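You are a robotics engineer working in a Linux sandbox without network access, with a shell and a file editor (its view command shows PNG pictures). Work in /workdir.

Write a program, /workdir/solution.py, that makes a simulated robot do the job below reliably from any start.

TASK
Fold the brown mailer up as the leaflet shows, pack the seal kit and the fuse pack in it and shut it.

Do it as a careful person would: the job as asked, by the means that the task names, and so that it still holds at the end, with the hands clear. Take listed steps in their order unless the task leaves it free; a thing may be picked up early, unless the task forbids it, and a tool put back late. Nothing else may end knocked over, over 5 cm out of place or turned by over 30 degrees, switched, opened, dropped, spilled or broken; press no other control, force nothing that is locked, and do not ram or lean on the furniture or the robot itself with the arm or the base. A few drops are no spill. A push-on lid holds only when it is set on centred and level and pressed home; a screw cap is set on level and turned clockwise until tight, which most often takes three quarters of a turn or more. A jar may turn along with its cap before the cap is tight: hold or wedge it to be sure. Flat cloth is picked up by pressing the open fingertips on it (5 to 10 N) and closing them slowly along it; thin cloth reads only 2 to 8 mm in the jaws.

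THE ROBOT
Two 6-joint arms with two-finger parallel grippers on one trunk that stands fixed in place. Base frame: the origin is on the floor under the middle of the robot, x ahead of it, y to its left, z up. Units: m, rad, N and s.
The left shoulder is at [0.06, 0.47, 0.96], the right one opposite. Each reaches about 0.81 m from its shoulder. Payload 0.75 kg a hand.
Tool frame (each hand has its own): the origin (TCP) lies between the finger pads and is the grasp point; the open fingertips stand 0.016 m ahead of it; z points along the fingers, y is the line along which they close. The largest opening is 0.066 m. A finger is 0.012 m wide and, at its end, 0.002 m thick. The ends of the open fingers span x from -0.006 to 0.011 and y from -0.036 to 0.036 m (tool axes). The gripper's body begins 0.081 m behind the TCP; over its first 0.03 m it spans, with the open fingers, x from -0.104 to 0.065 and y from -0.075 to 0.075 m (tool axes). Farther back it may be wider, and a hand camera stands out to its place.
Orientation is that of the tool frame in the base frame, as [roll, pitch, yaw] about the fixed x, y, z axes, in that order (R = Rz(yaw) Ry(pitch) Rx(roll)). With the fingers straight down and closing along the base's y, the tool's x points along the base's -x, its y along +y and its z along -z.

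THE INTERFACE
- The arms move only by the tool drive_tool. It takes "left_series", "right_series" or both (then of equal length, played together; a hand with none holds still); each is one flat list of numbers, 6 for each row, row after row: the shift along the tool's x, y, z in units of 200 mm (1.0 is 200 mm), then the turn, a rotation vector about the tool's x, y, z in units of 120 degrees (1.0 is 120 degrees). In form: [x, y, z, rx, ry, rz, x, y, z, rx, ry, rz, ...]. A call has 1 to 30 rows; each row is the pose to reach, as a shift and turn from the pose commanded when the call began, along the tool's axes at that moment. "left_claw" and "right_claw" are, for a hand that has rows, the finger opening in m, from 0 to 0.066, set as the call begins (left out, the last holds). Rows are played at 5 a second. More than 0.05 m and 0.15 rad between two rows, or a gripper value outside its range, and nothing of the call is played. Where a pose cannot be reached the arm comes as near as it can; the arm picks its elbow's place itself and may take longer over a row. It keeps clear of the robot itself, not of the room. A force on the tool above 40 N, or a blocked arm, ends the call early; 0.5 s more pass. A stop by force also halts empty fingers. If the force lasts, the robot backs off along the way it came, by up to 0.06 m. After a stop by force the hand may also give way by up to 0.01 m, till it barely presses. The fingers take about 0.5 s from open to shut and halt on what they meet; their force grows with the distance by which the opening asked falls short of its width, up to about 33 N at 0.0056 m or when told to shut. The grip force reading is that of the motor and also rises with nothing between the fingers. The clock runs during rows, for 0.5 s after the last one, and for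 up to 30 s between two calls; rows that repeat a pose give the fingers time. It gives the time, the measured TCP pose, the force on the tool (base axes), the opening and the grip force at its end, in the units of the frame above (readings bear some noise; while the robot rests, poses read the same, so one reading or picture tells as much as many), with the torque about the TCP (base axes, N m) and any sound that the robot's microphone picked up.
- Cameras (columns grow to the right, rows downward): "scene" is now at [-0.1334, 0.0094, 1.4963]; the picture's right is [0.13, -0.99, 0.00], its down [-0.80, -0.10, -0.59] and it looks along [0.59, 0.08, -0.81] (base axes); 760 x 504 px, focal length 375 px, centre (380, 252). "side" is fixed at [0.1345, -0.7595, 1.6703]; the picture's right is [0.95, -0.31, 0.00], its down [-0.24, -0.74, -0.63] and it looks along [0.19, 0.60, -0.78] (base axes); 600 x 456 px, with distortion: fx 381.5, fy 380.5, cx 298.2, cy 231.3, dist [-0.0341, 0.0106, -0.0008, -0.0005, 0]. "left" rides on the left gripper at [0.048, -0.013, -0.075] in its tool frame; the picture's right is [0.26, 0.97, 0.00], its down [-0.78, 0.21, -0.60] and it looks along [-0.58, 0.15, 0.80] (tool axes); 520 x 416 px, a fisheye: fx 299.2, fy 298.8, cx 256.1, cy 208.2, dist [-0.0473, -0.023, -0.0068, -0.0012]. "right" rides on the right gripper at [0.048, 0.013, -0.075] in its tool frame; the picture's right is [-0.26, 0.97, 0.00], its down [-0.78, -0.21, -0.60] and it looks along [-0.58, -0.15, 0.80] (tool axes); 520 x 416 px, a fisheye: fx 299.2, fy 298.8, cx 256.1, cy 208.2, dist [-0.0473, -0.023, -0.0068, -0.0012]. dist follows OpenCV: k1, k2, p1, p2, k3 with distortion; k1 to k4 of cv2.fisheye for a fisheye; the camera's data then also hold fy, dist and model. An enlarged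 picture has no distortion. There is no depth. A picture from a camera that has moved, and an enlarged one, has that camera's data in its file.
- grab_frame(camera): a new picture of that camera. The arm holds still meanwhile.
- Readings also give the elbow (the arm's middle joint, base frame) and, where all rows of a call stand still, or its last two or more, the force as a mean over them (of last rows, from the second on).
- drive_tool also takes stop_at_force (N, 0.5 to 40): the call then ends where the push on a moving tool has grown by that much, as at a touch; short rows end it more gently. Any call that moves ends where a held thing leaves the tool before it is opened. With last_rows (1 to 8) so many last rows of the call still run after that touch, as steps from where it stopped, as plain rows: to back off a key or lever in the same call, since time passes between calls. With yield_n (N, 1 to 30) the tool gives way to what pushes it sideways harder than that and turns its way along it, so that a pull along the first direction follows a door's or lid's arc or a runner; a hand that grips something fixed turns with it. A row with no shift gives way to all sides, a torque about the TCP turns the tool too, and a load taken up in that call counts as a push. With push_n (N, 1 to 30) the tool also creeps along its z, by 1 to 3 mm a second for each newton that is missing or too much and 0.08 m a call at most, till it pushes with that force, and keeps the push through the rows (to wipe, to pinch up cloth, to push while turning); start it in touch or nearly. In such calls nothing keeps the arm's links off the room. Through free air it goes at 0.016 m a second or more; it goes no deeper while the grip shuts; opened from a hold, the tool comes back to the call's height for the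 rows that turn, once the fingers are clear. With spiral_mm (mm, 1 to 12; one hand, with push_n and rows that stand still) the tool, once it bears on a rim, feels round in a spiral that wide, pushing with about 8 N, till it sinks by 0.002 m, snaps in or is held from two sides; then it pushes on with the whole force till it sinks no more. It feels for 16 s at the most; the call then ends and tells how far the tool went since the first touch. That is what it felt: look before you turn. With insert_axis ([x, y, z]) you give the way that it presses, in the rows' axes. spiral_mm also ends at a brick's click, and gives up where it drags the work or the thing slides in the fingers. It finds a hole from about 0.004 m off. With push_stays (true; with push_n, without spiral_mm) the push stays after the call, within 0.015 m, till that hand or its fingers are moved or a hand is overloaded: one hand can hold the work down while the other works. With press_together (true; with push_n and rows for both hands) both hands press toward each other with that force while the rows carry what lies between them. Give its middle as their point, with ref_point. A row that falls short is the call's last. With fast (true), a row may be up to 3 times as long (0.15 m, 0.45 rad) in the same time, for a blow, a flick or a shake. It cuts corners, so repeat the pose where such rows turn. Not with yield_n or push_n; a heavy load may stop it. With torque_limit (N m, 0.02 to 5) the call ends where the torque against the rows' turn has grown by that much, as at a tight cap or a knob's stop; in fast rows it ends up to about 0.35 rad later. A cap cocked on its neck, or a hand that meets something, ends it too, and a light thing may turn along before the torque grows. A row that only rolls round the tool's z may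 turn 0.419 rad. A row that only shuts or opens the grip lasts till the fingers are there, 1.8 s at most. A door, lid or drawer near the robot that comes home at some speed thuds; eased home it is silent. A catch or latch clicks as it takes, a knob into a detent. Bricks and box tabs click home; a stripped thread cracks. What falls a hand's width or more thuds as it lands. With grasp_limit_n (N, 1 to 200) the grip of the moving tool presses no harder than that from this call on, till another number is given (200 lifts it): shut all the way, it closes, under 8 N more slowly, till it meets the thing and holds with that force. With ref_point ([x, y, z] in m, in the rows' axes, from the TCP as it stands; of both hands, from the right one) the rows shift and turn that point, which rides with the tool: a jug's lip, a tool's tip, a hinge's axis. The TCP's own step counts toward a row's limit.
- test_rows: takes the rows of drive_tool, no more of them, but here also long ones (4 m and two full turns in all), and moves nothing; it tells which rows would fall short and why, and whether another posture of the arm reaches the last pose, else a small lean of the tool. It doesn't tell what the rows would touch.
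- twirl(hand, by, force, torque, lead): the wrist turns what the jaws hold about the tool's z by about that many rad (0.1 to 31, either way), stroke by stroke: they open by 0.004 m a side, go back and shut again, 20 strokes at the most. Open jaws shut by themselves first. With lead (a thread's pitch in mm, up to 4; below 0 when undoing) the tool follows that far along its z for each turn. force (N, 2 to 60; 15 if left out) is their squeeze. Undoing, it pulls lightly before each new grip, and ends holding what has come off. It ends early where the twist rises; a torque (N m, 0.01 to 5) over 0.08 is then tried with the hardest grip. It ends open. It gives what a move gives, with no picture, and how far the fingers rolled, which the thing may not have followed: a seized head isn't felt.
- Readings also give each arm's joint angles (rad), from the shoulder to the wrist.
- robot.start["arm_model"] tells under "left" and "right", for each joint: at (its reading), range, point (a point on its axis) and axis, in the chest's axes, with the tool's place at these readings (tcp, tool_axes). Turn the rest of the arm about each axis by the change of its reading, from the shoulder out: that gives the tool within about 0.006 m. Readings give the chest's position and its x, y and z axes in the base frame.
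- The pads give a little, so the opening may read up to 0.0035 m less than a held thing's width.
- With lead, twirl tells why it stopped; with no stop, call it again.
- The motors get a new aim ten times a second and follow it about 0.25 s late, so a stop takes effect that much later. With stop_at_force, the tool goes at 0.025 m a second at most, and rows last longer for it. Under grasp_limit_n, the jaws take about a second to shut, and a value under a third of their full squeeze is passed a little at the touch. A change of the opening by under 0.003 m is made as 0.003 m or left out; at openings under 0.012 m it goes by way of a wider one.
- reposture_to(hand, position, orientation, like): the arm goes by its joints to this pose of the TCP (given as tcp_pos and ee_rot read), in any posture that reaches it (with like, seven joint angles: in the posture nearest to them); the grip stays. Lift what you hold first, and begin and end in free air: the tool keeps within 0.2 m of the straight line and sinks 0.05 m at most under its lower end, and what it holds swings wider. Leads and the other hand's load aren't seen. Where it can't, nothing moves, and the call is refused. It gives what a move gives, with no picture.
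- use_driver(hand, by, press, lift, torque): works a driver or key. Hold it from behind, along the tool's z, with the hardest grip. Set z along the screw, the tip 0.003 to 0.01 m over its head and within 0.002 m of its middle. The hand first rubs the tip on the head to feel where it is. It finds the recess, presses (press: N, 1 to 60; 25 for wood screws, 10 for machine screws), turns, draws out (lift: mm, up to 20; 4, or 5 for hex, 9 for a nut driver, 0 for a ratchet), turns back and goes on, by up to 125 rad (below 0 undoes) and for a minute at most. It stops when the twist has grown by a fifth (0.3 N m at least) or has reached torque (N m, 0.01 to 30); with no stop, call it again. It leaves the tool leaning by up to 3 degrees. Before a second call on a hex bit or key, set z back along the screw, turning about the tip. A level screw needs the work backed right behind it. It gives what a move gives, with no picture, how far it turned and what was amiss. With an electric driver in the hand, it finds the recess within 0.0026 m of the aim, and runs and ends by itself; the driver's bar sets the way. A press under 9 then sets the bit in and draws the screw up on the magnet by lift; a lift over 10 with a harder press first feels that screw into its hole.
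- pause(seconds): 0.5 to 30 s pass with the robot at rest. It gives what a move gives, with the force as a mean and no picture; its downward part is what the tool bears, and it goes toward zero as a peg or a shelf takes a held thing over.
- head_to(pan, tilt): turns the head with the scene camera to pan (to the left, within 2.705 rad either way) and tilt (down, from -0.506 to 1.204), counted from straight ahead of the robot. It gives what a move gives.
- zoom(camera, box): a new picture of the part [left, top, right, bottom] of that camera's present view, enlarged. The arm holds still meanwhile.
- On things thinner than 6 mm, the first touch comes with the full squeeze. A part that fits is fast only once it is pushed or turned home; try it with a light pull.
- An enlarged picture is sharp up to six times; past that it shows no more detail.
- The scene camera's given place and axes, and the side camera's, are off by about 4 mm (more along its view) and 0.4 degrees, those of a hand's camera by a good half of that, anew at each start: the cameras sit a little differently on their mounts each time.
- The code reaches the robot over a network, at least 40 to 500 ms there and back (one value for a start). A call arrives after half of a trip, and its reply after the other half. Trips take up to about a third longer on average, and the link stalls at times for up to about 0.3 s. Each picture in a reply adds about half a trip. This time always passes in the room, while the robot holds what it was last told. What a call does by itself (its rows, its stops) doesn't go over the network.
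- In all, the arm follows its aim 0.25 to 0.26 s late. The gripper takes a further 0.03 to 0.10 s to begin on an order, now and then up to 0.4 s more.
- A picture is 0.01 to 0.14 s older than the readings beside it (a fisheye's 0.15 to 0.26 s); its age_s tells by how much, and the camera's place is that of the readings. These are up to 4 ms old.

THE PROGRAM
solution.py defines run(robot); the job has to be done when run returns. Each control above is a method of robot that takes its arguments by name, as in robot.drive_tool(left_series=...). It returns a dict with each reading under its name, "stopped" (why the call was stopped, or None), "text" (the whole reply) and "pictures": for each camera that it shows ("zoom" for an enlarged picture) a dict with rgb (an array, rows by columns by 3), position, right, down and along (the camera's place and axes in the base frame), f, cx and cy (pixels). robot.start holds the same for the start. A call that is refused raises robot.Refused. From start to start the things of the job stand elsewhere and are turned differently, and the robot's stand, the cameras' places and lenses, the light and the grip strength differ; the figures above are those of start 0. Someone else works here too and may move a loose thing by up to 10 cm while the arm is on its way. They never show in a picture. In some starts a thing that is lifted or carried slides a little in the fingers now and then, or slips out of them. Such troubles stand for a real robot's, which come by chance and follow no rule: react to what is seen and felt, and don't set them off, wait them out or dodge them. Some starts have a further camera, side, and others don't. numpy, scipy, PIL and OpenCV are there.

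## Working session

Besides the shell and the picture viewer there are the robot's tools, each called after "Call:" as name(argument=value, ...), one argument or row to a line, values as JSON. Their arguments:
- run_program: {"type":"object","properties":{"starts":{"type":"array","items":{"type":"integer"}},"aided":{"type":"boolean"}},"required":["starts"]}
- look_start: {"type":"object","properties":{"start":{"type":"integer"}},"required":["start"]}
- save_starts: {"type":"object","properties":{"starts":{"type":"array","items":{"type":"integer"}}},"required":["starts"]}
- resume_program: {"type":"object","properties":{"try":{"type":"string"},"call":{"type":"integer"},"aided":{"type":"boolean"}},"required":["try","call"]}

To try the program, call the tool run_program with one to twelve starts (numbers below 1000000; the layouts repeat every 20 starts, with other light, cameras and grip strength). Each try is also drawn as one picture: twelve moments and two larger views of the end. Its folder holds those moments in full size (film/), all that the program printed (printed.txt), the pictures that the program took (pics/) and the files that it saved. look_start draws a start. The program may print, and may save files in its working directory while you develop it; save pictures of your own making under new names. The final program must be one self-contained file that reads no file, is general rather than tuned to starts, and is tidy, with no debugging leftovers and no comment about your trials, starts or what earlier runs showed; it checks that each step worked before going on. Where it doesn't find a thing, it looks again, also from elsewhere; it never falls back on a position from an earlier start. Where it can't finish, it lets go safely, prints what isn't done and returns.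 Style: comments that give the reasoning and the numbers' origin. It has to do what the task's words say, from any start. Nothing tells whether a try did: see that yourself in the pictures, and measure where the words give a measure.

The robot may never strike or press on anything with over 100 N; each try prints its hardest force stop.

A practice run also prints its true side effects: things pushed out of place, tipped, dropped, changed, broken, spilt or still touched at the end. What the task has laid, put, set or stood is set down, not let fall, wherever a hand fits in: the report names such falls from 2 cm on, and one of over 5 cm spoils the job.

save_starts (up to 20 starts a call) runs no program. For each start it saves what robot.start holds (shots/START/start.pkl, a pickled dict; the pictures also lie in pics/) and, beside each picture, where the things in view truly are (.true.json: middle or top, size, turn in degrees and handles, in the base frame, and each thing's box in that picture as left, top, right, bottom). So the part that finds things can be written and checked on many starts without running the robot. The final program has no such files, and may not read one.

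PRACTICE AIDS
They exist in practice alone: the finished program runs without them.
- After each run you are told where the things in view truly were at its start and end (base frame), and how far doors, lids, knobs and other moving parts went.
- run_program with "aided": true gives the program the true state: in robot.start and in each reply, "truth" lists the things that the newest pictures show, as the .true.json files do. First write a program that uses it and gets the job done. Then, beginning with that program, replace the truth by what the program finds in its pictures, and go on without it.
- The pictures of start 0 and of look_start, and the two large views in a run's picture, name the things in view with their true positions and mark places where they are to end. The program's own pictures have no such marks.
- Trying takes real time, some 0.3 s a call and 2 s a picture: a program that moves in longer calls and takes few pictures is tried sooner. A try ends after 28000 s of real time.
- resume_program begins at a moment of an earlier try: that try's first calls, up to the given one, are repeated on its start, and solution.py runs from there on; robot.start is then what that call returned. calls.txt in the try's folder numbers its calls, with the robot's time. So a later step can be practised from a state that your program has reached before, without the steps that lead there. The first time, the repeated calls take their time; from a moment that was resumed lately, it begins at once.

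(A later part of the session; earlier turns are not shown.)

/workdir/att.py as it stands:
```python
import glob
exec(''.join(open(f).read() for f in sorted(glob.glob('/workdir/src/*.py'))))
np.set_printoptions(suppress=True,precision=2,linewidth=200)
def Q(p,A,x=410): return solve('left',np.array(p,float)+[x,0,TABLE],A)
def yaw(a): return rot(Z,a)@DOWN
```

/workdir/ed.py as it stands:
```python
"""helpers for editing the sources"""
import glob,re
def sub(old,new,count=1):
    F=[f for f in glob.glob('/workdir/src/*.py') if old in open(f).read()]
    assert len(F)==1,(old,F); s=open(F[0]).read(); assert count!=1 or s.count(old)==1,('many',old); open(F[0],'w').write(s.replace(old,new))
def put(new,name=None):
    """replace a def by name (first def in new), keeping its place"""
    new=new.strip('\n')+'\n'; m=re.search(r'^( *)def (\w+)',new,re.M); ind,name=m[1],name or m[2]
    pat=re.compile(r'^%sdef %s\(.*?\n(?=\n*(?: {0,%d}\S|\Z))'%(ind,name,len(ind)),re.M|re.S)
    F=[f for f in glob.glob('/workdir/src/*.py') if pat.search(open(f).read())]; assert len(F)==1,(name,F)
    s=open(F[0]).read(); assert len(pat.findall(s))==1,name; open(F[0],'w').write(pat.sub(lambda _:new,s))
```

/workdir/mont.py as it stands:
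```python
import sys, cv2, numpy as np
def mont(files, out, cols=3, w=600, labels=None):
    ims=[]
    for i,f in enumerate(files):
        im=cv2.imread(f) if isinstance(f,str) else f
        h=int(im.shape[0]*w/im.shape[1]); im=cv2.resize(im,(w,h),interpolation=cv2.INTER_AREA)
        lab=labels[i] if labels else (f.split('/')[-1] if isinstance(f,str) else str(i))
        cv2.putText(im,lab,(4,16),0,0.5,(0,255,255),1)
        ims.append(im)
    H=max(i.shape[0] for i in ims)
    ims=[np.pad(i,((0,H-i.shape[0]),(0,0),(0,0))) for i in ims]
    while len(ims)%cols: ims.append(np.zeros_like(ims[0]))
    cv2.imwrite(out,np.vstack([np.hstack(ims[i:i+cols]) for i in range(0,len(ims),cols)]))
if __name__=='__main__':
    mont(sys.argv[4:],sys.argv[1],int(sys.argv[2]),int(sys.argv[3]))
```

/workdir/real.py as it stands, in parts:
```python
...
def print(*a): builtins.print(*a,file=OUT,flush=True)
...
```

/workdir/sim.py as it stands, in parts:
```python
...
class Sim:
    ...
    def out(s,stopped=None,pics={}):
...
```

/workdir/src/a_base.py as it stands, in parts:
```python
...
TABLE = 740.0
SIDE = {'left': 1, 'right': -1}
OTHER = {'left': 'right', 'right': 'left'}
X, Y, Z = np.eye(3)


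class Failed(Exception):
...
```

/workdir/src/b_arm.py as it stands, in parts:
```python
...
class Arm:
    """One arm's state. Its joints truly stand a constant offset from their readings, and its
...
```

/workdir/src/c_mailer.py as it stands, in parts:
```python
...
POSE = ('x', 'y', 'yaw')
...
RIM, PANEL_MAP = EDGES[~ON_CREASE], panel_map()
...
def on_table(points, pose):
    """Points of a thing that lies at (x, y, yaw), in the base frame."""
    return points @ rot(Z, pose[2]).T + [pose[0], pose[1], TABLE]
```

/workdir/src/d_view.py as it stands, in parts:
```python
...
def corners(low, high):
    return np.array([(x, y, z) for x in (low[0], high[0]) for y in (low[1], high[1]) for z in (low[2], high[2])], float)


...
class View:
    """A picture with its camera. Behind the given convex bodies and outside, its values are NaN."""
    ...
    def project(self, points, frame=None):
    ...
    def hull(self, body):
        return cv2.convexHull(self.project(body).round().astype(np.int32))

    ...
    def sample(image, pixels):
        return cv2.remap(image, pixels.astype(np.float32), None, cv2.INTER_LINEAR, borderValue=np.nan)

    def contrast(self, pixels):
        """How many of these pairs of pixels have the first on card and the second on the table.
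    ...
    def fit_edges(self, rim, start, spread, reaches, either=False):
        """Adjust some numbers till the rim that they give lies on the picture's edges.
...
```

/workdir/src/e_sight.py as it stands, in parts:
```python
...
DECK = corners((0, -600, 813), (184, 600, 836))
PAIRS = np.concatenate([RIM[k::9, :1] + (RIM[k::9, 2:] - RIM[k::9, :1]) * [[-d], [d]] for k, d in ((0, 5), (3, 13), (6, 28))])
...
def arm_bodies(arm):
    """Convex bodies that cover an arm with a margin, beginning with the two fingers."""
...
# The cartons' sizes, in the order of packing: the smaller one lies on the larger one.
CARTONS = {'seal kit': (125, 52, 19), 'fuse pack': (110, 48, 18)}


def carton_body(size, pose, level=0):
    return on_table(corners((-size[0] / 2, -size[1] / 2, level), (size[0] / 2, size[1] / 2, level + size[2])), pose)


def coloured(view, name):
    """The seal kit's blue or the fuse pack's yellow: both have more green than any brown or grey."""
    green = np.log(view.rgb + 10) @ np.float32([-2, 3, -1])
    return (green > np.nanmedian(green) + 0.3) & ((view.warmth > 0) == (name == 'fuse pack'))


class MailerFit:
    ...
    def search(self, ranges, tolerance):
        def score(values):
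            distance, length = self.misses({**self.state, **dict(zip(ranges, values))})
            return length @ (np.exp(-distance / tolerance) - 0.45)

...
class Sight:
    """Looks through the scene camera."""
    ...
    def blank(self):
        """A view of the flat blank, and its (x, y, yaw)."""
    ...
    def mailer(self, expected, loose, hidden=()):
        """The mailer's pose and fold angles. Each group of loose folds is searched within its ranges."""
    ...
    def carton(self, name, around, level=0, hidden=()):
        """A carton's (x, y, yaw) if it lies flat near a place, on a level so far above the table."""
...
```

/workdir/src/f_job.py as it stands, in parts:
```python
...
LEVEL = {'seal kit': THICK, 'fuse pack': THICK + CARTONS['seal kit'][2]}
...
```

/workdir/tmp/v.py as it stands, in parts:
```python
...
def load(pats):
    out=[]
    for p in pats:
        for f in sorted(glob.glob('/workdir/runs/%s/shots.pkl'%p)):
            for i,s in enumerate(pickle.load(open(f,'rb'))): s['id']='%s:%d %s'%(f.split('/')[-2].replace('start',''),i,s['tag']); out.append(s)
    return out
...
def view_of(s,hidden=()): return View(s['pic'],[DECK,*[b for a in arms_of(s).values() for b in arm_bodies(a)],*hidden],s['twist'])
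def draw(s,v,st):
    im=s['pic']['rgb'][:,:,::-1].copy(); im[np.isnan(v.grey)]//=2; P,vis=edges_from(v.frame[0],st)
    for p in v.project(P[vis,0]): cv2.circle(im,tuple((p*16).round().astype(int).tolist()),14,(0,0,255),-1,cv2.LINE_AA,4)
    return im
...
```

```bash
cd /workdir && for s in 0 7 12; do echo == $s; awk '/left ears/,0' runs/077_start$s/log.txt | grep -v "  z \|  met \|gripped\| set \|STOP.*row 2" | cut -c1-150 | sed 's/ [0-9]*s / /'; done
```

```text
== 0
# 204 fold the left ears and side wall
206 is_locked 415 1 0.6 |   w 24 24 e 2 3 q0.90
211 ear 415 1 0.6 | back=70 lbe=122  w 0 0 e 1 4
214 ear 415 1 0.6 | front=71 lfe=139 lbe=64  w 0 0 e 4 4
217 fold_ears 415 1 0.6 | lfe=73  w 0 0 e 3 4 q0.96
222 pried 415 1 0.9 | li=12  w 66 0 e 2 4
227 lift_side 415 1 0.9 | lbe=67 lo=46 lt=2  w 40 0 e 1 4 q0.94 lid~-13(-18)
230 held [-5.9 66.1 68.3] 415 1 0.9 | back=68 lfe=113 lbe=113 lo=97 lt=48 li=31  w 40 0 e 3 3
234 pulled 415 0 0.6 | front=89 lfe=90 lbe=99 lo=90 lt=49 li=43  w 40 2 e 0 3
240 pulled 415 0 0.6 | front=91 back=70 lbe=90  w 40 2 e 1 3
243 down [-4.3 86.2 60. ] 414 -1 1.2 | lo=87 lt=90 li=31  w 33 2 e 5 3
245 bent [-4.3 85.  57.6] 414 -1 1.2 | lo=88 lt=98 li=26  w 35 2 e 6 3
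246 over [-11.5  69.6  44.2] 414 -1 1.5 | li=36  w 32 2 e 5 3
250 low 415 0 1.7 | back=90 li=61  w 32 30 e 6 1
251 pinched 418 -6 0.0 | lo=90 lt=70 li=110  w 10 30 e 6 1
  > 253 heard click, click
254 dragged 416 -4 0.9 | lt=80 li=100  w 12 30 e 11 1
260 is_locked 417 -6 0.9 |   w 66 30 e 1 0 q0.96
# 260 fold the right ears and side wall
262 is_locked 417 -6 0.9 |   w 66 30 e 2 2 q0.94
268 ear 417 -6 0.9 | rbe=155  w 0 0 e 6 2
272 ear 417 -6 0.9 | rfe=172 rbe=90  w 0 0 e 6 5
275 fold_ears 417 -6 0.9 | rfe=100  w 0 0 e 6 3 q0.93 [ 0.1 -1.8  0.2]
280 pried 417 -6 0.9 | ri=11  w 0 66 e 6 1
285 lift_side 417 -6 0.9 | ro=90 ri=13  w 0 40 e 6 2 q0.93 ro~46(90)
288 held [-3.9 68.5 69. ] 417 -6 0.9 | rt=63 ri=28  w 0 41 e 6 2
290 down [-3.2 85.4 62.9] 417 -6 0.9 | rt=96 ri=18  w 0 32 e 6 3
292 bent [-2.9 85.5 62.1] 417 -6 0.9 | rfe=98 rbe=95 rt=99  w 0 32 e 6 2
293 over [-6.6 68.9 50.8] 417 -6 0.9 | rbe=90 ri=29  w 0 31 e 6 3
296 low 417 -7 0.9 | rfe=94 ri=58  w 0 31 e 4 2
297 pinched 419 1 1.5 | rfe=90 rt=69 ri=111  w 0 11 e 4 4
  > 299 heard click, click
300 dragged 418 -1 0.6 | rt=81 ri=99  w 0 12 e 4 8
304 is_locked 418 -1 0.6 |   w 0 66 e 2 2 q0.93
# 304 pack the seal kit
306 is_packed 418 -1 0.6 |   w 0 66 e 2 2 q0.93
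321 is_packed 418 -1 0.6 |   w 60 66 e 3 2 q0.95
# 322 pack the fuse pack
324 is_packed 418 -1 0.6 |   w 60 66 e 3 2 q0.95
339 is_packed 418 -1 0.6 |   w 60 56 e 3 2 q0.94
# 340 shut the lid
343 is_shut 418 -1 0.6 |   w 60 56 e 3 2 q0.93
348 in 420 0 -0.9 | lid=-14 lw=91 rw=88  w 2 3 e 4 3
353 tuck_in 416 0 2.6 | lid=52 lw=88 rw=90  w 40 2 e 2 2 q0.77 [-2.3  0.2  0.1]
360 held 416 0 2.9 | rw=88  w 2 0 e 3 12
362 over 414 1 4.1 | lid=45 tuck=102  w 4 0 e 5 10
366 rest 413 1 3.8 | lid=40 tuck=59  w 20 0 e 1 6
368 pushed 413 1 3.8 | lid=48 tuck=118  w 0 0 e 8 3
369 entered 413 1 3.8 | lid=77 tuck=100  w 0 0 e 6 6
370 let 413 1 3.8 |   w 0 0 e 1 6
371 down 413 1 3.8 | front=89 lid=91 tuck=88  w 0 0 e 1 5
374   see fuse pack is_shut None 0.00 0.00 [411.  -4.  93.]
375 is_shut 413 1 3.8 |   w 0 0 e 2 2 q0.72 lid~81(91) lw~84(89) rw~82(89)
ALL DONE
375 end 413 1 3.8 | front=89 back=91 lid=91 tuck=88 lfe=90 lbe=90 lw=89 lo=90 lt=80 li=99 rfe=90 rbe=90 rw=89 ro=90 rt=81 ri=98  w 0 0 e 2 2 [([0
== 7
# 159 fold the left ears and side wall
161 is_locked 411 -5 -0.3 |   w 24 24 e 2 4 q0.95
166 ear 411 -5 -0.3 | back=70 lbe=124  w 0 0 e 2 3
169 ear 411 -5 -0.3 | front=72 lfe=139 lbe=66  w 0 0 e 5 3
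172 fold_ears 411 -5 -0.5 | lfe=74  w 0 0 e 1 3 q0.96
177 pried 411 -5 -0.3 | lt=2 li=13  w 66 0 e 2 3
182 lift_side 411 -5 -0.3 | lbe=68 lo=46  w 40 0 e 1 3 q0.94
185 held [-5.2 67.4 69.2] 411 -5 -0.3 | lfe=116 lbe=116 lo=98 lt=48 li=33  w 40 0 e 3 3
189 pulled 411 -5 -0.3 | front=82 lfe=150 lbe=112 li=37  w 40 4 e 2 3
195 pulled 412 -7 -0.3 | front=89 back=67 lfe=90 lbe=90 lo=90 lt=52 li=46  w 40 2 e 0 2
198 down [-4.8 84.3 60.7] 411 -7 0.0 | lo=86 lt=88 li=33  w 35 2 e 5 3
200 bent [-4.5 83.2 58.9] 411 -7 0.3 | lt=93 li=29  w 36 2 e 6 3
201 over [-10.8  68.9  45.2] 411 -7 0.3 | lo=88 lt=97 li=41  w 33 2 e 4 3
205 low 412 -6 0.3 | back=90 li=62  w 33 30 e 6 3
206 pinched 414 -12 -0.5 | lo=90 lt=68 li=112  w 11 30 e 5 3
  > 208 heard click, click
209 dragged 413 -10 -0.3 | lt=80 li=100  w 12 30 e 8 3
215 is_locked 415 -14 -0.3 |   w 66 30 e 1 0 q0.96
# 215 fold the right ears and side wall
217 is_locked 415 -14 -0.3 |   w 66 30 e 2 3 q0.96
223 ear 415 -14 -0.3 | rbe=154  w 0 0 e 3 2
227 ear 415 -14 -0.3 | rfe=172 rbe=90  w 0 0 e 3 4
230 fold_ears 415 -14 -0.3 | rfe=101  w 0 0 e 3 2 q0.95
235 pried 415 -14 -0.3 | ri=11  w 0 66 e 3 2
240 lift_side 415 -14 -0.3 | ro=90 ri=13  w 0 40 e 3 1 q0.95 ro~46(90)
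243 held [-4.  68.3 67.6] 415 -13 -0.3 | rbe=92 rt=66 ri=28  w 0 41 e 3 1
245 down [-3.3 85.1 61.8] 415 -13 -0.3 | rfe=102 rbe=90 rt=95 ri=18  w 0 33 e 3 3
247 bent [-3.  85.  60.7] 415 -13 -0.3 | rfe=100 rbe=94 rt=99  w 0 35 e 3 3
248 over [-6.2 69.3 50.5] 415 -13 -0.3 | rfe=97 rbe=90 ri=29  w 0 32 e 3 3
251 low 415 -14 -0.3 | rfe=94 ri=58  w 0 32 e 3 2
252 pinched 418 -6 0.5 | rfe=90 rt=69 ri=111  w 0 11 e 3 3
  > 254 heard click, click
255 dragged 417 -8 0.0 | rt=80 ri=100  w 0 12 e 3 9
259 is_locked 417 -7 0.0 |   w 0 66 e 3 3 q0.95
# 259 pack the seal kit
261 is_packed 417 -7 0.0 |   w 0 66 e 3 3 q0.95
276 is_packed 416 -6 0.0 |   w 60 66 e 2 3 q0.93
# 277 pack the fuse pack
279 is_packed 416 -6 0.0 |   w 60 66 e 2 3 q0.91
294 is_packed 416 -6 -0.3 |   w 60 57 e 2 3 q0.91
# 295 shut the lid
298 is_shut 416 -6 -0.3 |   w 60 57 e 2 3 q0.95
303 in 417 -6 -0.9 | lid=-14 lw=88 rw=88  w 2 2 e 2 3
308 tuck_in 412 -4 2.5 | lid=52 rw=90  w 40 2 e 2 3 q0.82
315 held 412 -4 3.2 | rw=88  w 2 0 e 2 10
317 over 412 -4 2.9 | lid=49 tuck=99  w 4 0 e 7 10
321 rest 411 -5 2.9 | lid=42 tuck=57  w 20 0 e 1 3
323 pushed 411 -5 2.9 | lid=46 tuck=125  w 0 0 e 3 4
324 entered 411 -5 2.9 | lid=76 tuck=104  w 0 0 e 4 4
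325 let 411 -5 2.9 | lid=77 tuck=100  w 0 0 e 1 6
326 down 411 -5 2.9 | lid=91 tuck=88  w 0 0 e 1 4
329   see fuse pack is_shut None 0.00 0.00 [411.  -3. -86.]
330 is_shut 411 -5 2.9 |   w 0 0 e 2 3 q0.76 lid~82(91) lw~81(89) rw~82(89)
ALL DONE
330 end 411 -5 2.9 | front=89 back=91 lid=91 tuck=88 lfe=90 lbe=90 lw=89 lo=90 lt=80 li=99 rfe=90 rbe=90 rw=89 ro=90 rt=81 ri=99  w 0 0 e 2 3 [([
== 12
# 159 fold the left ears and side wall
161 is_locked 412 -6 0.0 |   w 24 24 e 2 2 q0.96
166 ear 413 -6 -0.6 | back=92 lbe=23 lw=-6  w 0 0 e 40 4
169 ear 413 -6 -0.6 | front=71 back=84 lfe=140 lbe=11  w 0 0 e 4 4
172 fold_ears 413 -6 -0.6 | lfe=74  w 0 0 e 2 4 q0.93
Trouble: the left ears did not stay in
182 is_locked 413 -6 -0.6 | lw=-1  w 0 0 e 2 2 q0.95
187 ear 413 -6 -0.6 | back=73 lbe=123  w 0 0 e 1 2
190 ear 413 -6 -0.6 | front=68 lfe=140 lbe=65  w 0 0 e 4 2
193 fold_ears 413 -6 -0.6 | front=71 lfe=79  w 0 0 e 3 2 q0.96
198 pried 413 -6 -0.6 | li=10  w 66 0 e 2 2
203 lift_side 413 -6 -0.6 | back=70 lbe=68 lo=46 lt=3 li=13  w 40 0 e 1 2 q0.96
206 held [-6.2 66.7 69.2] 413 -6 -0.6 | lfe=118 lbe=118 lo=99 lt=48 li=31  w 40 0 e 4 2
210 pulled 414 -6 -0.3 | front=81 lfe=150 lbe=114 lo=97 li=36  w 40 4 e 3 3
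216 pulled 413 -9 -0.6 | front=89 back=67 lfe=90 lbe=90 lo=90 lt=51 li=46 rbe=-11  w 40 2 e 1 3
219 down [-4.6 83.7 59.7] 413 -9 -0.6 | lo=88 lt=97 li=29  w 35 2 e 6 4
221 bent [-4.6 83.2 58.6] 413 -9 -0.6 |   w 36 2 e 6 3
222 over [-9.8 69.6 45. ] 413 -9 -0.3 | li=41  w 32 2 e 4 4
226 low 413 -8 0.0 | back=90 li=62  w 32 30 e 6 2
227 pinched 416 -14 -1.2 | lo=90 lt=73 li=107  w 11 30 e 5 2
  > 229 heard click, click
230 dragged 415 -13 -1.2 | lt=81 li=99  w 12 30 e 10 2
236 is_locked 417 -17 -0.5 |   w 66 30 e 0 0 q0.97
# 236 fold the right ears and side wall
238 is_locked 417 -17 -0.5 |   w 66 30 e 2 1 q0.96
244 ear 417 -17 -0.5 | rbe=154 rw=-2  w 0 0 e 6 2
248 ear 417 -17 -0.6 | rfe=172 rbe=89  w 0 0 e 6 4
251 fold_ears 417 -17 -0.6 | rfe=101  w 0 0 e 6 2 q0.94
256 pried 417 -17 -0.5 | ri=10  w 0 66 e 5 2
261 lift_side 417 -17 -0.5 | ro=90 ri=12  w 0 40 e 5 1 q0.95 ro~46(90)
264 held [-4.2 69.5 66.6] 418 -17 -0.5 | rbe=92 rt=69 ri=27  w 0 39 e 5 1
267 down [-3.7 85.9 62.1] 418 -17 -0.6 | rfe=104 rbe=90 rt=92 ri=19  w 0 35 e 5 3
269 bent [-3.5 85.2 59.9] 418 -17 -0.6 | front=91 rt=98 ri=16  w 0 36 e 5 3
270 over [-6.5 68.8 48.2] 418 -17 -0.6 | rfe=98 ri=30  w 0 32 e 5 2
273 low 418 -17 -0.6 | rfe=94 ri=58  w 0 32 e 1 2
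274 pinched 420 -13 0.3 | rbe=93 rt=72 ri=99  w 0 18 e 1 4
  > 276 heard click, click
277 dragged 419 -12 0.0 | rfe=90 rbe=90 rt=80  w 0 12 e 1 9
283 is_locked 420 -10 -0.6 |   w 0 66 e 0 0 q0.93
# 283 pack the seal kit
285 is_packed 420 -10 -0.6 |   w 0 66 e 2 2 q0.95
300 is_packed 418 -8 -0.5 | front=89  w 61 66 e 3 2 q0.93
# 301 pack the fuse pack
303 is_packed 418 -8 -0.5 |   w 61 66 e 3 2 q0.94
318 is_packed 418 -8 -0.6 |   w 61 56 e 3 4 q0.95
# 319 shut the lid
322 is_shut 418 -8 -0.6 |   w 61 56 e 3 4 q0.95
327 in 420 -8 -0.9 | lid=-7 lw=89 rw=88  w 2 3 e 2 2
332 tuck_in 415 -6 2.5 | lid=52 rw=90  w 40 2 e 3 2 q0.79 [-1.9 -0.4 -0. ]
339 held 414 -7 3.5 | rw=88  w 2 0 e 1 10
341 over 414 -7 3.5 | lid=48 tuck=100  w 4 0 e 6 10
345 rest 413 -7 2.9 | lid=41 tuck=58  w 20 0 e 0 3
347 pushed 413 -7 2.9 | lid=46 tuck=124  w 0 0 e 4 3
348 entered 413 -7 2.9 | lid=76 tuck=101  w 0 0 e 6 6
349 let 413 -7 2.9 |   w 0 0 e 1 6
350 down 413 -7 2.9 | lid=89 tuck=90  w 0 0 e 1 4
353   see fuse pack is_shut None 0.00 0.00 [415.  -5. -87.]
354 is_shut 413 -7 2.9 |   w 0 0 e 1 1 q0.73 lid~81(89) lw~83(89) rw~82(89)
ALL DONE
354 end 413 -7 2.9 | front=89 back=91 lid=89 tuck=90 lfe=90 lbe=90 lw=89 lo=90 lt=81 li=98 rfe=90 rbe=90 rw=89 ro=90 rt=81 ri=99  w 0 0 e 1 1 [([
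```

```bash
cd /workdir && for s in 0 2 5 7 10 12 13; do echo == $s; awk '1;/left ears/{exit}' runs/077_start$s/log.txt | grep "see \|Trouble\|STOP\|lifted.*back\|lift_wall.*back\|is_raised.*back=\|~\|^cal" | cut -c1-150 | sed 's/ [0-9]*s / /'; done
sed -i "s#for i,s in enumerate(pickle.load(open(f,'rb'))): s\['id'\]#for i,s in enumerate(pickle.load(open(f,'rb'))):\n                if s['pic']['rgb'].ndim<3: s['pic']['rgb']=cv2.imdecode(s['pic']['rgb'],1)\n                s['id']#" tmp/v.py
cd tmp && python - <<'EOF'
from v import *
S=load(['077_start1'])
print([s['id'] for s in S][:8])
T=load(['077_start7'])[-1]
g=Sight.__new__(Sight); v=view_of(T); g.zoom=lambda *a:v; g.mailer(*T['args'])
s=S[3]; g2=Sight.__new__(Sight); g2.zoom=lambda p,h=():view_of(s,h); print(s['args'],g2.carton(*s['args']),g2.debug[2:])
im=S[2]['pic']['rgb'][:,:,::-1].copy(); im[cv2.Canny(np.uint8(coloured(view_of(S[2]),'seal kit'))*255,1,1)>0]=(0,0,255)
mont([im,S[3]['pic']['rgb'][:,:,::-1].copy(),cv2.resize(draw(T,v,g.debug.state)[170:420,190:570],None,fx=2,fy=2),cv2.resize(draw(T,v,T['state'])[170:420,190:570],None,fx=2,fy=2)],'/workdir/tmp/a.png',2,760,['']*4)
EOF
```

```text
== 0
cal [342.  127.  340.7 124.7  -0.2] [  9.  -1.  -5. -66.  -1. -18.] [-1.  2.  1. -7. 27. 16.]
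STOP 63 stopped in row 10 (left hand): the held thing left the tool; the commanded pose is now the
Trouble: stopped in row 10 (left hand): the held thing left the tool; the commanded pose is now the measured one
STOP 103 stopped in row 6 (right hand): the held thing left the tool; the commanded pose is now the
Trouble: stopped in row 6 (right hand): the held thing left the tool; the commanded pose is now the measured one
157 lifted 304 4 2.0 | back=88 lid=-41 lbe=-4  w 2 0 e 9 5
160 is_raised 302 2 2.1 | back=80 lid=-20 lbe=-2 tilt 1 w 2 0 e 6 2 q0.93
172 is_raised 413 4 -0.9 | back=79 lid=-19 lbe=-1 rbe=-9  w 24 24 e 4 2 q0.95
== 2
cal [313.    0.  312.1   1.    0.1] [-13.  -4.   4.  26. -20. -74.] [-18.  -0.  -2.  70.  10.  48.]
Trouble: the flat blank is not in sight
114 lifted 299 0 1.5 | back=83 lid=-32 lbe=-0  w 4 0 e 8 7
117 is_raised 299 -3 1.5 | back=80 lid=-15 lbe=-2 tilt 1 w 2 0 e 4 4 q0.95
129 is_raised 411 -1 0.0 | back=80 lbe=-1 rbe=-10  w 24 24 e 2 3 q0.97
== 5
cal [340.  -38.  342.6 -43.1  -0.3] [ -3.  -0.   1. -17. -51. -32.] [ 12.   7.  -4. -86.  13. -17.]
69   see seal kit is_aside [ 1.6 -2.9 -1. ] 0.92 0.44 [416. 397. -89.]
98 lifted 298 4 1.7 | back=88 lid=-41 lbe=-5  w 2 0 e 5 4
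101 is_raised 298 3 1.5 | back=81 lid=-20 lbe=-2  w 2 0 e 3 3 q0.97
113 is_raised 408 6 0.3 | back=81 lid=-19 lbe=-1 rbe=-10  w 24 24 e 3 3 q0.96
132 is_raised 410 5 0.5 | front=80 lfe=-0 tilt 2 w 2 0 e 1 2 q0.94 [ 1.7 -1.1  0.5] lid~-24(-19)
145 is_raised 411 4 0.3 | front=81 lfe=-2 rfe=-9  w 24 24 e 3 3 q0.93 lid~-25(-19)
== 7
cal [255.   46.  256.9  48.2   0.6] [-6. -2.  8. 43.  5. 18.] [ 29.   3.  -2. -58. -62.  12.]
112 lifted 296 0 0.3 | back=86 lid=-39 lbe=-2  w 3 0 e 5 3
115 is_raised 295 -1 0.3 | back=81 lid=-20  w 2 0 e 3 4 q0.96
127 is_raised 406 -4 -0.6 | back=81 lid=-18 lbe=-1 rbe=-10  w 24 24 e 1 1 q0.95
159 is_raised 411 -5 -0.3 | front=81 lfe=-2 rfe=-9  w 24 24 e 2 3 q0.91 lid~-29(-18)
== 10
cal [287.  -30.  284.7 -28.9   0.2] [-7.  5.  2. 43. 33.  5.] [ 18.   0.   1. -40. -12.  62.]
113 lifted 301 -2 1.2 | back=83 lid=-32 lbe=-0  w 4 0 e 5 5
116 is_raised 301 -3 1.2 | back=81 lid=-15  w 2 0 e 2 3 q0.93
128 is_raised 411 -2 -0.9 | back=81 lbe=-1 rbe=-10  w 24 24 e 2 2 q0.97
160 is_raised 415 -4 -0.5 | front=80 lfe=-2 rfe=-9  w 24 24 e 2 2 q0.88 lid~-19(-13)
== 12
cal [288.   45.  289.2  48.3   0.1] [-21.   2.   4.  71. -14.  54.] [ -1.   1.  -2.  18. -12.  57.]
112 lifted 299 -1 0.9 | back=80 lid=-26 lbe=2  w 5 0 e 8 5
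127 is_raised 409 -6 -0.6 | back=80 lbe=-2 rbe=-10  w 24 24 e 2 4 q0.96
== 13
cal [322.  -71.  325.7 -71.8  -0.2] [ -8.  -5.   5.   9. -51. -42.] [-17.  -2.  -0.  53.  -4. -23.]
112 lifted 296 -1 1.2 | back=88 lid=-42 lbe=-5  w 2 0 e 5 6
115 is_raised 294 -2 1.5 | back=82 lid=-22 lbe=-1  w 2 0 e 2 4 q0.94
127 is_raised 405 2 0.0 | back=81 lid=-20 lbe=-1 rbe=-10  w 24 24 e 2 2 q0.96
159 is_raised 409 0 0.0 | front=81 lfe=-2 rfe=-9  w 24 24 e 3 3 q0.93 lid~-29(-20)
['077_1:0 blank calibrate', '077_1:1 blank calibrate', '077_1:2 find is_aside', '077_1:3 carton is_aside', '077_1:4 find is_aside', '077_1:5 carton is_aside', '077_1:6 find is_aside', '077_1:7 carton is_aside']
('seal kit', [np.float64(299.9874992241175), np.float64(309.5894646751977)]) None (np.float64(0.616883904213398), np.float64(0.05995756289784783))
```

View /workdir/tmp/a.png

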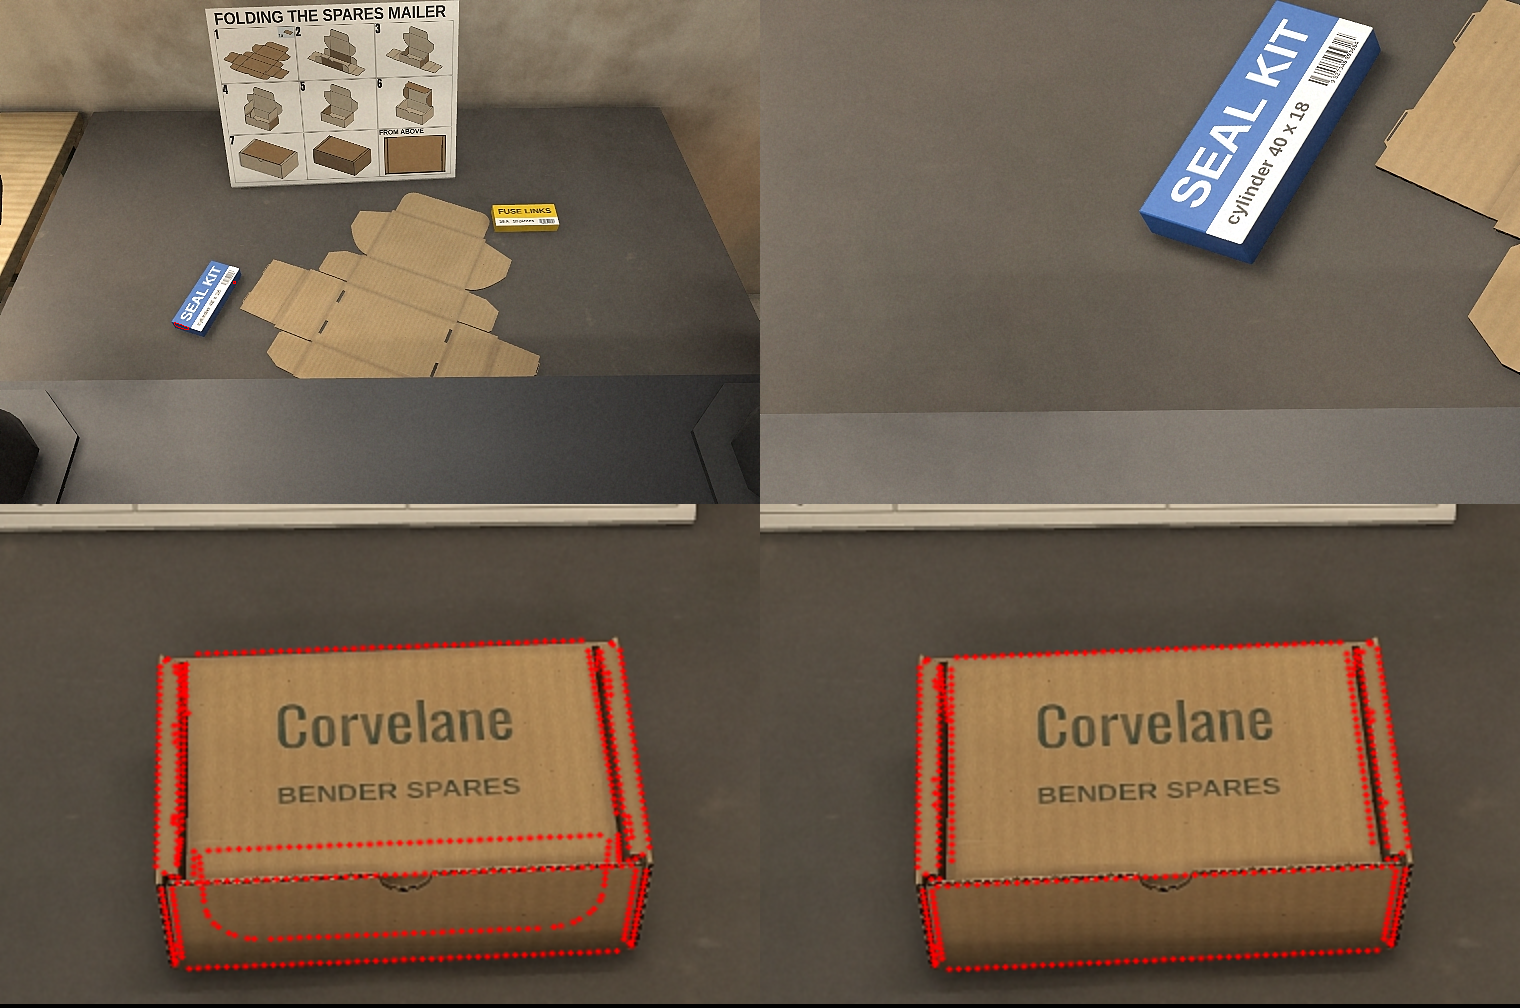

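Call:
save_starts(
  starts=[20,21,22,23,24,25,26,27,28,29,30,31,32,33,34,35,36,37,38,39],
)

```text
shots/20: start.pkl, pics/000_scene.true.json, pics/000_right.true.json, pics/000_left.true.json, pics/000_side.true.json
shots/21: start.pkl, pics/000_scene.true.json, pics/000_right.true.json, pics/000_left.true.json, pics/000_side.true.json
shots/22: start.pkl, pics/000_scene.true.json, pics/000_right.true.json, pics/000_left.true.json, pics/000_side.true.json
shots/23: start.pkl, pics/000_scene.true.json, pics/000_right.true.json, pics/000_left.true.json, pics/000_side.true.json
shots/24: start.pkl, pics/000_scene.true.json, pics/000_right.true.json, pics/000_left.true.json, pics/000_side.true.json
shots/25: start.pkl, pics/000_scene.true.json, pics/000_right.true.json, pics/000_left.true.json, pics/000_side.true.json
shots/26: start.pkl, pics/000_scene.true.json, pics/000_right.true.json, pics/000_left.true.json, pics/000_side.true.json
shots/27: start.pkl, pics/000_scene.true.json, pics/000_right.true.json, pics/000_left.true.json, pics/000_side.true.json
shots/28: start.pkl, pics/000_scene.true.json, pics/000_right.true.json, pics/000_left.true.json, pics/000_side.true.json
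shots/29: start.pkl, pics/000_scene.true.json, pics/000_right.true.json, pics/000_left.true.json, pics/000_side.true.json
shots/30: start.pkl, pics/000_scene.true.json, pics/000_right.true.json, pics/000_left.true.json, pics/000_side.true.json
shots/31: start.pkl, pics/000_scene.true.json, pics/000_right.true.json, pics/000_left.true.json, pics/000_side.true.json
shots/32: start.pkl, pics/000_scene.true.json, pics/000_right.true.json, pics/000_left.true.json, pics/000_side.true.json
shots/33: start.pkl, pics/000_scene.true.json, pics/000_right.true.json, pics/000_left.true.json, pics/000_side.true.json
shots/34: start.pkl, pics/000_scene.true.json, pics/000_right.true.json, pics/000_left.true.json, pics/000_side.true.json
shots/35: start.pkl, pics/000_scene.true.json, pics/000_right.true.json, pics/000_left.true.json, pics/000_side.true.json
shots/36: start.pkl, pics/000_scene.true.json, pics/000_right.true.json, pics/000_left.true.json, pics/000_side.true.json
shots/37: start.pkl, pics/000_scene.true.json, pics/000_right.true.json, pics/000_left.true.json, pics/000_side.true.json
shots/38: start.pkl, pics/000_scene.true.json, pics/000_right.true.json, pics/000_left.true.json, pics/000_side.true.json
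shots/39: start.pkl, pics/000_scene.true.json, pics/000_right.true.json, pics/000_left.true.json, pics/000_side.true.json
```

Call:
save_starts(
  starts=[40,41,42,43,44,45,46,47,48,49,50,51,52,53,54,55,56,57,58,59],
)

```text
shots/40: start.pkl, pics/000_scene.true.json, pics/000_right.true.json, pics/000_left.true.json, pics/000_side.true.json
shots/41: start.pkl, pics/000_scene.true.json, pics/000_right.true.json, pics/000_left.true.json, pics/000_side.true.json
shots/42: start.pkl, pics/000_scene.true.json, pics/000_right.true.json, pics/000_left.true.json, pics/000_side.true.json
shots/43: start.pkl, pics/000_scene.true.json, pics/000_right.true.json, pics/000_left.true.json, pics/000_side.true.json
shots/44: start.pkl, pics/000_scene.true.json, pics/000_right.true.json, pics/000_left.true.json, pics/000_side.true.json
shots/45: start.pkl, pics/000_scene.true.json, pics/000_right.true.json, pics/000_left.true.json, pics/000_side.true.json
shots/46: start.pkl, pics/000_scene.true.json, pics/000_right.true.json, pics/000_left.true.json, pics/000_side.true.json
shots/47: start.pkl, pics/000_scene.true.json, pics/000_right.true.json, pics/000_left.true.json, pics/000_side.true.json
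shots/48: start.pkl, pics/000_scene.true.json, pics/000_right.true.json, pics/000_left.true.json, pics/000_side.true.json
shots/49: start.pkl, pics/000_scene.true.json, pics/000_right.true.json, pics/000_left.true.json, pics/000_side.true.json
shots/50: start.pkl, pics/000_scene.true.json, pics/000_right.true.json, pics/000_left.true.json, pics/000_side.true.json
shots/51: start.pkl, pics/000_scene.true.json, pics/000_right.true.json, pics/000_left.true.json, pics/000_side.true.json
shots/52: start.pkl, pics/000_scene.true.json, pics/000_right.true.json, pics/000_left.true.json, pics/000_side.true.json
shots/53: start.pkl, pics/000_scene.true.json, pics/000_right.true.json, pics/000_left.true.json, pics/000_side.true.json
shots/54: start.pkl, pics/000_scene.true.json, pics/000_right.true.json, pics/000_left.true.json, pics/000_side.true.json
shots/55: start.pkl, pics/000_scene.true.json, pics/000_right.true.json, pics/000_left.true.json, pics/000_side.true.json
shots/56: start.pkl, pics/000_scene.true.json, pics/000_right.true.json, pics/000_left.true.json, pics/000_side.true.json
shots/57: start.pkl, pics/000_scene.true.json, pics/000_right.true.json, pics/000_left.true.json, pics/000_side.true.json
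shots/58: start.pkl, pics/000_scene.true.json, pics/000_right.true.json, pics/000_left.true.json, pics/000_side.true.json
shots/59: start.pkl, pics/000_scene.true.json, pics/000_right.true.json, pics/000_left.true.json, pics/000_side.true.json
```

```bash
cd /workdir && ls shots/21/pics; python -c "
import json;d=json.load(open('shots/21/pics/000_scene.true.json'));print([t for t in (d if isinstance(d,list) else d.get('things')) if t['name'] in('seal kit','brown mailer')])"
```

```text
000_left.json
000_left.png
000_left.true.json
000_right.json
000_right.png
000_right.true.json
000_scene.json
000_scene.png
000_scene.true.json
000_side.json
000_side.png
000_side.true.json
[{'name': 'brown mailer', 'centre': [0.298, -0.002, 0.741], 'size': [0.196, 0.118, 0.003], 'yaw': -114.0, 'tilt': 0, 'foot_top_z': [0.74, 0.743], 'box': [358, 194, 453, 260]}, {'name': 'seal kit', 'centre': [0.359, 0.281, 0.749], 'size': [0.125, 0.052, 0.019], 'yaw': -19.0, 'tilt': 0, 'foot_top_z': [0.74, 0.759], 'box': [272, 170, 318, 218]}]
```

```bash
cd /workdir/tmp && cat > col.py <<'EOF'
from v import *
import json
def start_view(n):
    st=pickle.load(open(f'/workdir/shots/{n}/start.pkl','rb')); d=json.load(open(f'/workdir/shots/{n}/pics/000_scene.true.json')); T={t['name']:t for t in (d if isinstance(d,list) else d['things'])}
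    return View(st['pictures']['scene'],[DECK]+[b for h in SIDE for b in arm_bodies(Arm(h,st))]),T,st
if __name__=='__main__':
  rows=[]
  for n in range(60):
    v,T,_=start_view(n); L=np.log(v.rgb+10); G=np.stack(np.meshgrid(np.arange(230,800,4.),np.arange(-560,560,4.),[TABLE]),-1)[:,:,0]
    tab=v.sample(L,v.project(G)).reshape(-1,3); tab=tab[~np.isnan(tab[:,0])]
    F={'b-r':[-1,0,1],'g-b':[0,1,-1],'grn':[-2,3,-1]}; row=[n]
    med={k:np.median(tab@f) for k,f in F.items()}; row+=[med['b-r'],np.exp(np.median(tab.mean(1)))]
    for name,k,s in(('seal kit','b-r',1),('seal kit','grn',1),('fuse pack','g-b',1),('fuse pack','grn',1),('brown mailer','g-b',1),('brown mailer','grn',1)):
        if name not in T: row.append(np.nan); continue
        t=T[name]; m=cv2.fillConvexPoly(np.zeros(L.shape[:2],np.uint8),v.hull(carton_body(np.array(t['size'])*1000,(t['centre'][0]*1000,t['centre'][1]*1000,t['yaw']))),1)>0
        x=L[m]@F[k]; row.append(np.nanpercentile(x,65 if name!='brown mailer' else 99)-med[k] if (~np.isnan(x)).mean()>.7 else np.nan)
    row+=[np.percentile(tab@F['b-r'],97)-med['b-r'],np.percentile(tab@F['grn'],97)-med['grn']]
    rows.append(row)
  rows=np.array(rows); print('n  med b-r, grey | seal b-r grn | fuse g-b grn | card g-b grn | table b-r grn')
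  for q in (0,5,50,95,100): print(q,np.nanpercentile(rows,q,axis=0)[1:])
  print(np.nanargmin(rows,axis=0)[1:],np.nanargmax(rows,axis=0)[1:])
EOF
python col.py 2>&1 | grep -v Warn
```

```text
n  med b-r, grey | seal b-r grn | fuse g-b grn | card g-b grn | table b-r grn
0 [-0.29 77.9   0.46  0.08  0.11  0.23  0.15  0.    0.05  0.05]
5 [-0.27 81.8   0.49  0.12  0.32  0.37  0.18  0.01  0.07  0.05]
50 [ -0.17 119.45   0.62   0.19   0.61   0.58   0.2    0.02   0.12   0.07]
95 [ -0.08 148.2    0.72   0.26   0.92   0.74   0.22   0.09   0.19   0.15]
100 [ -0.02 165.09   0.74   0.27   0.97   0.77   0.23   0.21   0.27   0.22]
[ 3 56 31 39  3  3  3 34 55 28] [ 4 24  3  6  8 43 15 20  2 20]
```

```bash
cd /workdir/tmp && python - <<'EOF' 2>&1 | grep -v Warn
from col import *
I=[];Ls=[]
for n in (3,15,20,2,31,56):
    v,T,st=start_view(n); L=np.log(v.rgb+10); im=st['pictures']['scene']['rgb'][:,:,::-1].copy()
    for f,th,c in(([-1,0,1],.33,(0,0,255)),([-2,3,-1],.3,(255,0,255))):
        x=L@np.float32(f); im[x>np.nanmedian(x[90:280,200:600])+th]=c
    I.append(im[40:300,150:650].copy()); Ls.append(str(n))
mont(I,'/workdir/tmp/a.png',3,560,Ls)
S=load(['077_start2'])
for s in S:
    if s['tag'].startswith('blank'):
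        view=view_of(s); T=s['state']; tp=[T[k] for k in POSE]; f=lambda pose: view.contrast(view.project(on_table(PAIRS, pose)))
        rough=search(f,(330, 0, 0), (180, 280, 55), 50)
        pose, _, found = view.fit_edges(lambda pose: view.project(on_table(RIM, pose)), rough, (10, 10, 3), (8, 4, 3))
        print(s['id'],np.array(tp),rough,f(tp),f(rough),pose,found.sum())
EOF
```

```text
077_2:0 blank calibrate [313.   0. -19.] [314.66  -8.83 -18.16] 75.61790583034357 90.4406364435951 [312.27  -8.69 -18.36] 284
077_2:1 blank calibrate [313.     0.   -18.71] [314.78  -8.08 -18.19] 74.19772795215249 90.54176667581002 [312.26  -8.66 -18.36] 283
077_2:12 blank is_placed [312.11   1.04 -18.64] [ 323.16 -115.38   26.53] 89.77406636873881 35.6765797038873 [ 322.31 -119.01   28.42] 24
077_2:13 blank is_placed [312.11   1.04 -18.64] [313.57   3.31 -19.3 ] 90.1691125780344 91.2059491214653 [311.64   0.84 -18.6 ] 376
077_2:14 blank is_placed [299.12   0.02  -0.22] [300.67   2.51  -0.45] 89.8853971560796 90.6580649179717 [298.72   0.39  -0.32] 407
```

View /workdir/tmp/a.png

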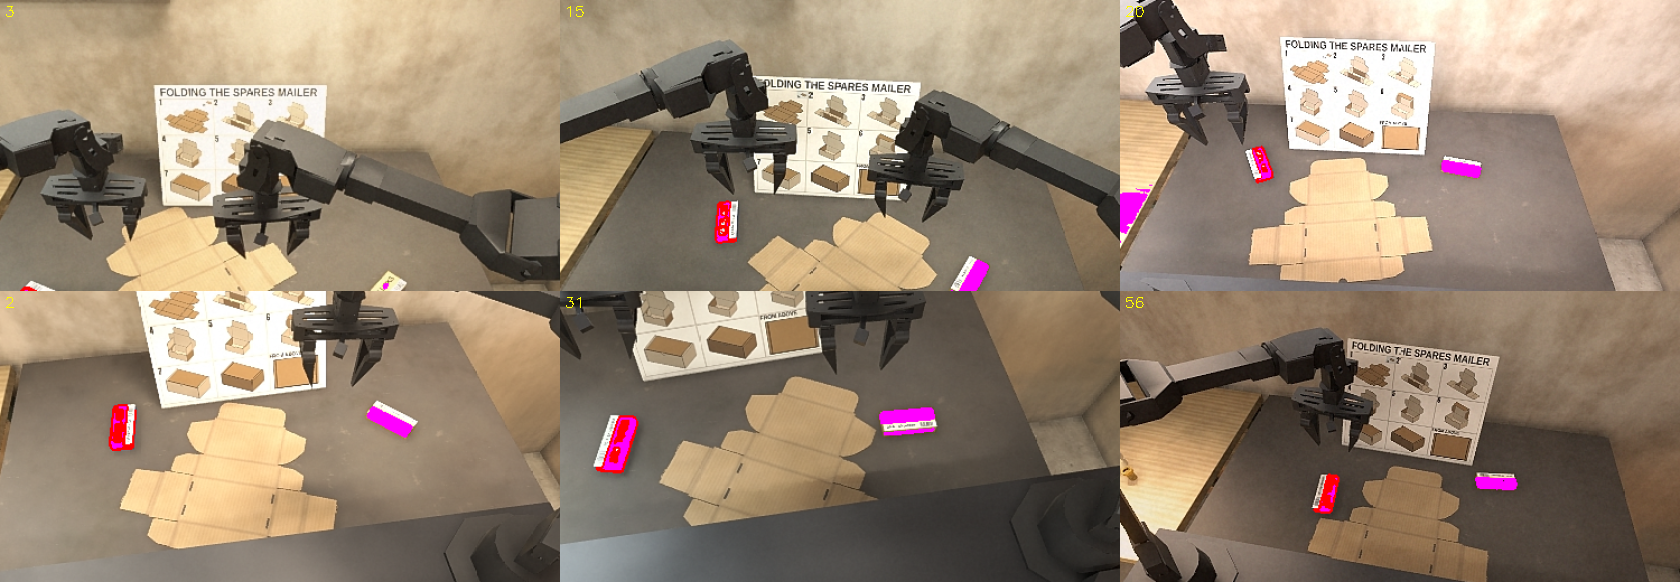

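```bash
cd /workdir && cat > tmp/e.py <<'EOF'
from ed import *
put('''
def coloured(view, name):
    """Where the picture has more of a carton's hue than the table and the card have."""
    hue = np.log(view.rgb + 10) @ np.float32(HUES[name])
    return hue > max(np.nanmedian(hue), -0.2) + 0.3
''')
sub("""'fuse pack': (110, 48, 18)}
""","""'fuse pack': (110, 48, 18)}
# Weights for the logarithms of red, green and blue. Yellow differs from brown by its green.
HUES = {'seal kit': (-1, 0, 1), 'fuse pack': (-2, 3, -1)}
""")
put('''
def search(score, middle, reach, rounds, crowd=12):
    """The best numbers within reach of the middle, by a global search."""
    bounds = np.c_[np.subtract(middle, reach), np.add(middle, reach)]
    return differential_evolution(lambda x: -score(x), bounds, maxiter=rounds, popsize=crowd, recombination=0.9,
                                  tol=0, polish=False, seed=CHANCE, x0=middle).x
''')
sub("X, Y, Z = np.eye(3)\n","X, Y, Z = np.eye(3)\nCHANCE = np.random.default_rng(0)\n")
sub("(180, 280, 55), 50)","(180, 280, 55), 25, 100)")
EOF
PYTHONPATH=. python tmp/e.py; cd tmp; cat > c2.py <<'EOF'
from col import *
bad=0;t=time.time()
for n in range(int(sys.argv[1]),60,2):
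    v,T,st=start_view(n); g=Sight.__new__(Sight); g.zoom=lambda *a:v; m=T['brown mailer']
    for k in range(2):
        try: p=g.blank()[1]-[m['centre'][0]*1000,m['centre'][1]*1000,m['yaw']+90]
        except Failed: p=np.ones(3)*99
        if abs(p).max()>25: print(n,p)
print((time.time()-t)/60)
EOF
export OMP_NUM_THREADS=1; python c2.py 0 & python c2.py 1; wait; cat > c.py <<'EOF'
from v import *
S=load(sys.argv[1].split(',')); out={}
for s in S:
    k,*n=s['tag'].split(' ',1); g=Sight.__new__(Sight); g.zoom=lambda p,h=():view_of(s,h); run=s['id'].split(':')[0]
    if k=='near': a=(n[0],s['items'][n[0]][:2]+[15,-10]); name=n[0]
    elif k=='packed': st=s['state']; a=(name,(st['x'],st['y']),LEVEL[name],[on_table(corners((-62,-100,0),(-55,100,67)),[st[x] for x in POSE])])
    elif k=='carton': a=s['args']
    else: continue
    if np.hypot(*(s['items'][a[0]][:2]-a[1][:2]))>70 or s['state']['lid']>10: continue
    p=g.carton(*a); d=np.ones(3)*99 if p is None else abs((p-s['items'][a[0]]+90)%180-90)
    out.setdefault((run,a[0],len(a)>2),[]).append([-d[:2].max(),-d[2],*g.debug[2:]])
for k,v in out.items(): print(*k,len(v),abs(np.min(v,axis=0)))
EOF
python c.py '073*,056*' & python c.py '077*' > o2; wait; cat o2
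```

```text
1.3919665296872457
1.4889990011850993
073_11 seal kit False 2 [1.04 0.51 0.98 0.66]
073_11 fuse pack False 2 [1.96 1.05 0.95 0.67]
073_11 fuse pack True 1 [9.98 1.83 0.93 0.67]
073_18 seal kit False 1 [2.13 0.45 0.98 0.68]
073_18 fuse pack False 1 [1.02 0.56 0.98 0.66]
073_3 seal kit False 2 [0.95 0.86 0.99 0.65]
073_3 fuse pack False 2 [0.77 0.49 0.98 0.63]
073_3 seal kit True 1 [1.13 0.86 0.99 0.53]
073_3 fuse pack True 1 [2.4  0.4  0.98 0.65]
073_9 seal kit False 2 [1.58 0.49 0.99 0.63]
073_9 fuse pack False 2 [1.54 0.33 0.98 0.68]
056_18 seal kit False 1 [1.89 0.48 0.98 0.68]
056_18 fuse pack False 1 [1.11 0.03 0.98 0.66]
056_4 seal kit False 2 [1.59 0.22 0.98 0.6 ]
056_4 fuse pack False 2 [1.   0.23 0.98 0.65]
056_4 seal kit True 1 [1.56 0.21 0.99 0.54]
056_4 fuse pack True 1 [0.87 1.1  0.98 0.71]
056_8 seal kit False 1 [1.44 0.42 0.98 0.66]
056_8 fuse pack False 1 [1.38 0.58 0.97 0.71]
077_0 seal kit False 9 [2.   0.62 0.99 0.62]
077_0 fuse pack False 9 [1.81 0.93 0.97 0.72]
077_0 seal kit True 1 [1.01 0.51 0.99 0.59]
077_0 fuse pack True 2 [1.08 0.37 0.99 0.69]
077_1 seal kit False 5 [6.98 0.86 0.93 0.6 ]
077_10 seal kit False 4 [1.41 0.38 0.99 0.65]
077_10 fuse pack False 4 [1.31 0.28 0.98 0.71]
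077_12 seal kit False 6 [1.64 0.72 0.99 0.65]
077_12 fuse pack False 6 [1.93 0.37 0.98 0.69]
077_12 seal kit True 1 [1.23 0.15 0.99 0.61]
077_12 fuse pack True 2 [0.61 0.47 0.99 0.66]
077_13 seal kit False 4 [1.54 0.61 0.98 0.64]
077_13 fuse pack False 4 [1.42 0.82 0.98 0.69]
077_2 seal kit False 4 [0.94 0.38 0.98 0.64]
077_2 fuse pack False 1 [1.42 0.39 0.97 0.71]
077_5 seal kit False 4 [2.91 0.73 0.98 0.62]
077_5 fuse pack False 1 [1.73 0.4  0.98 0.7 ]
077_7 seal kit False 6 [2.03 0.5  0.99 0.64]
077_7 fuse pack False 6 [0.87 0.62 0.98 0.69]
077_7 seal kit True 1 [1.39 0.09 0.99 0.58]
077_7 fuse pack True 2 [0.38 0.26 1.   0.67]
```

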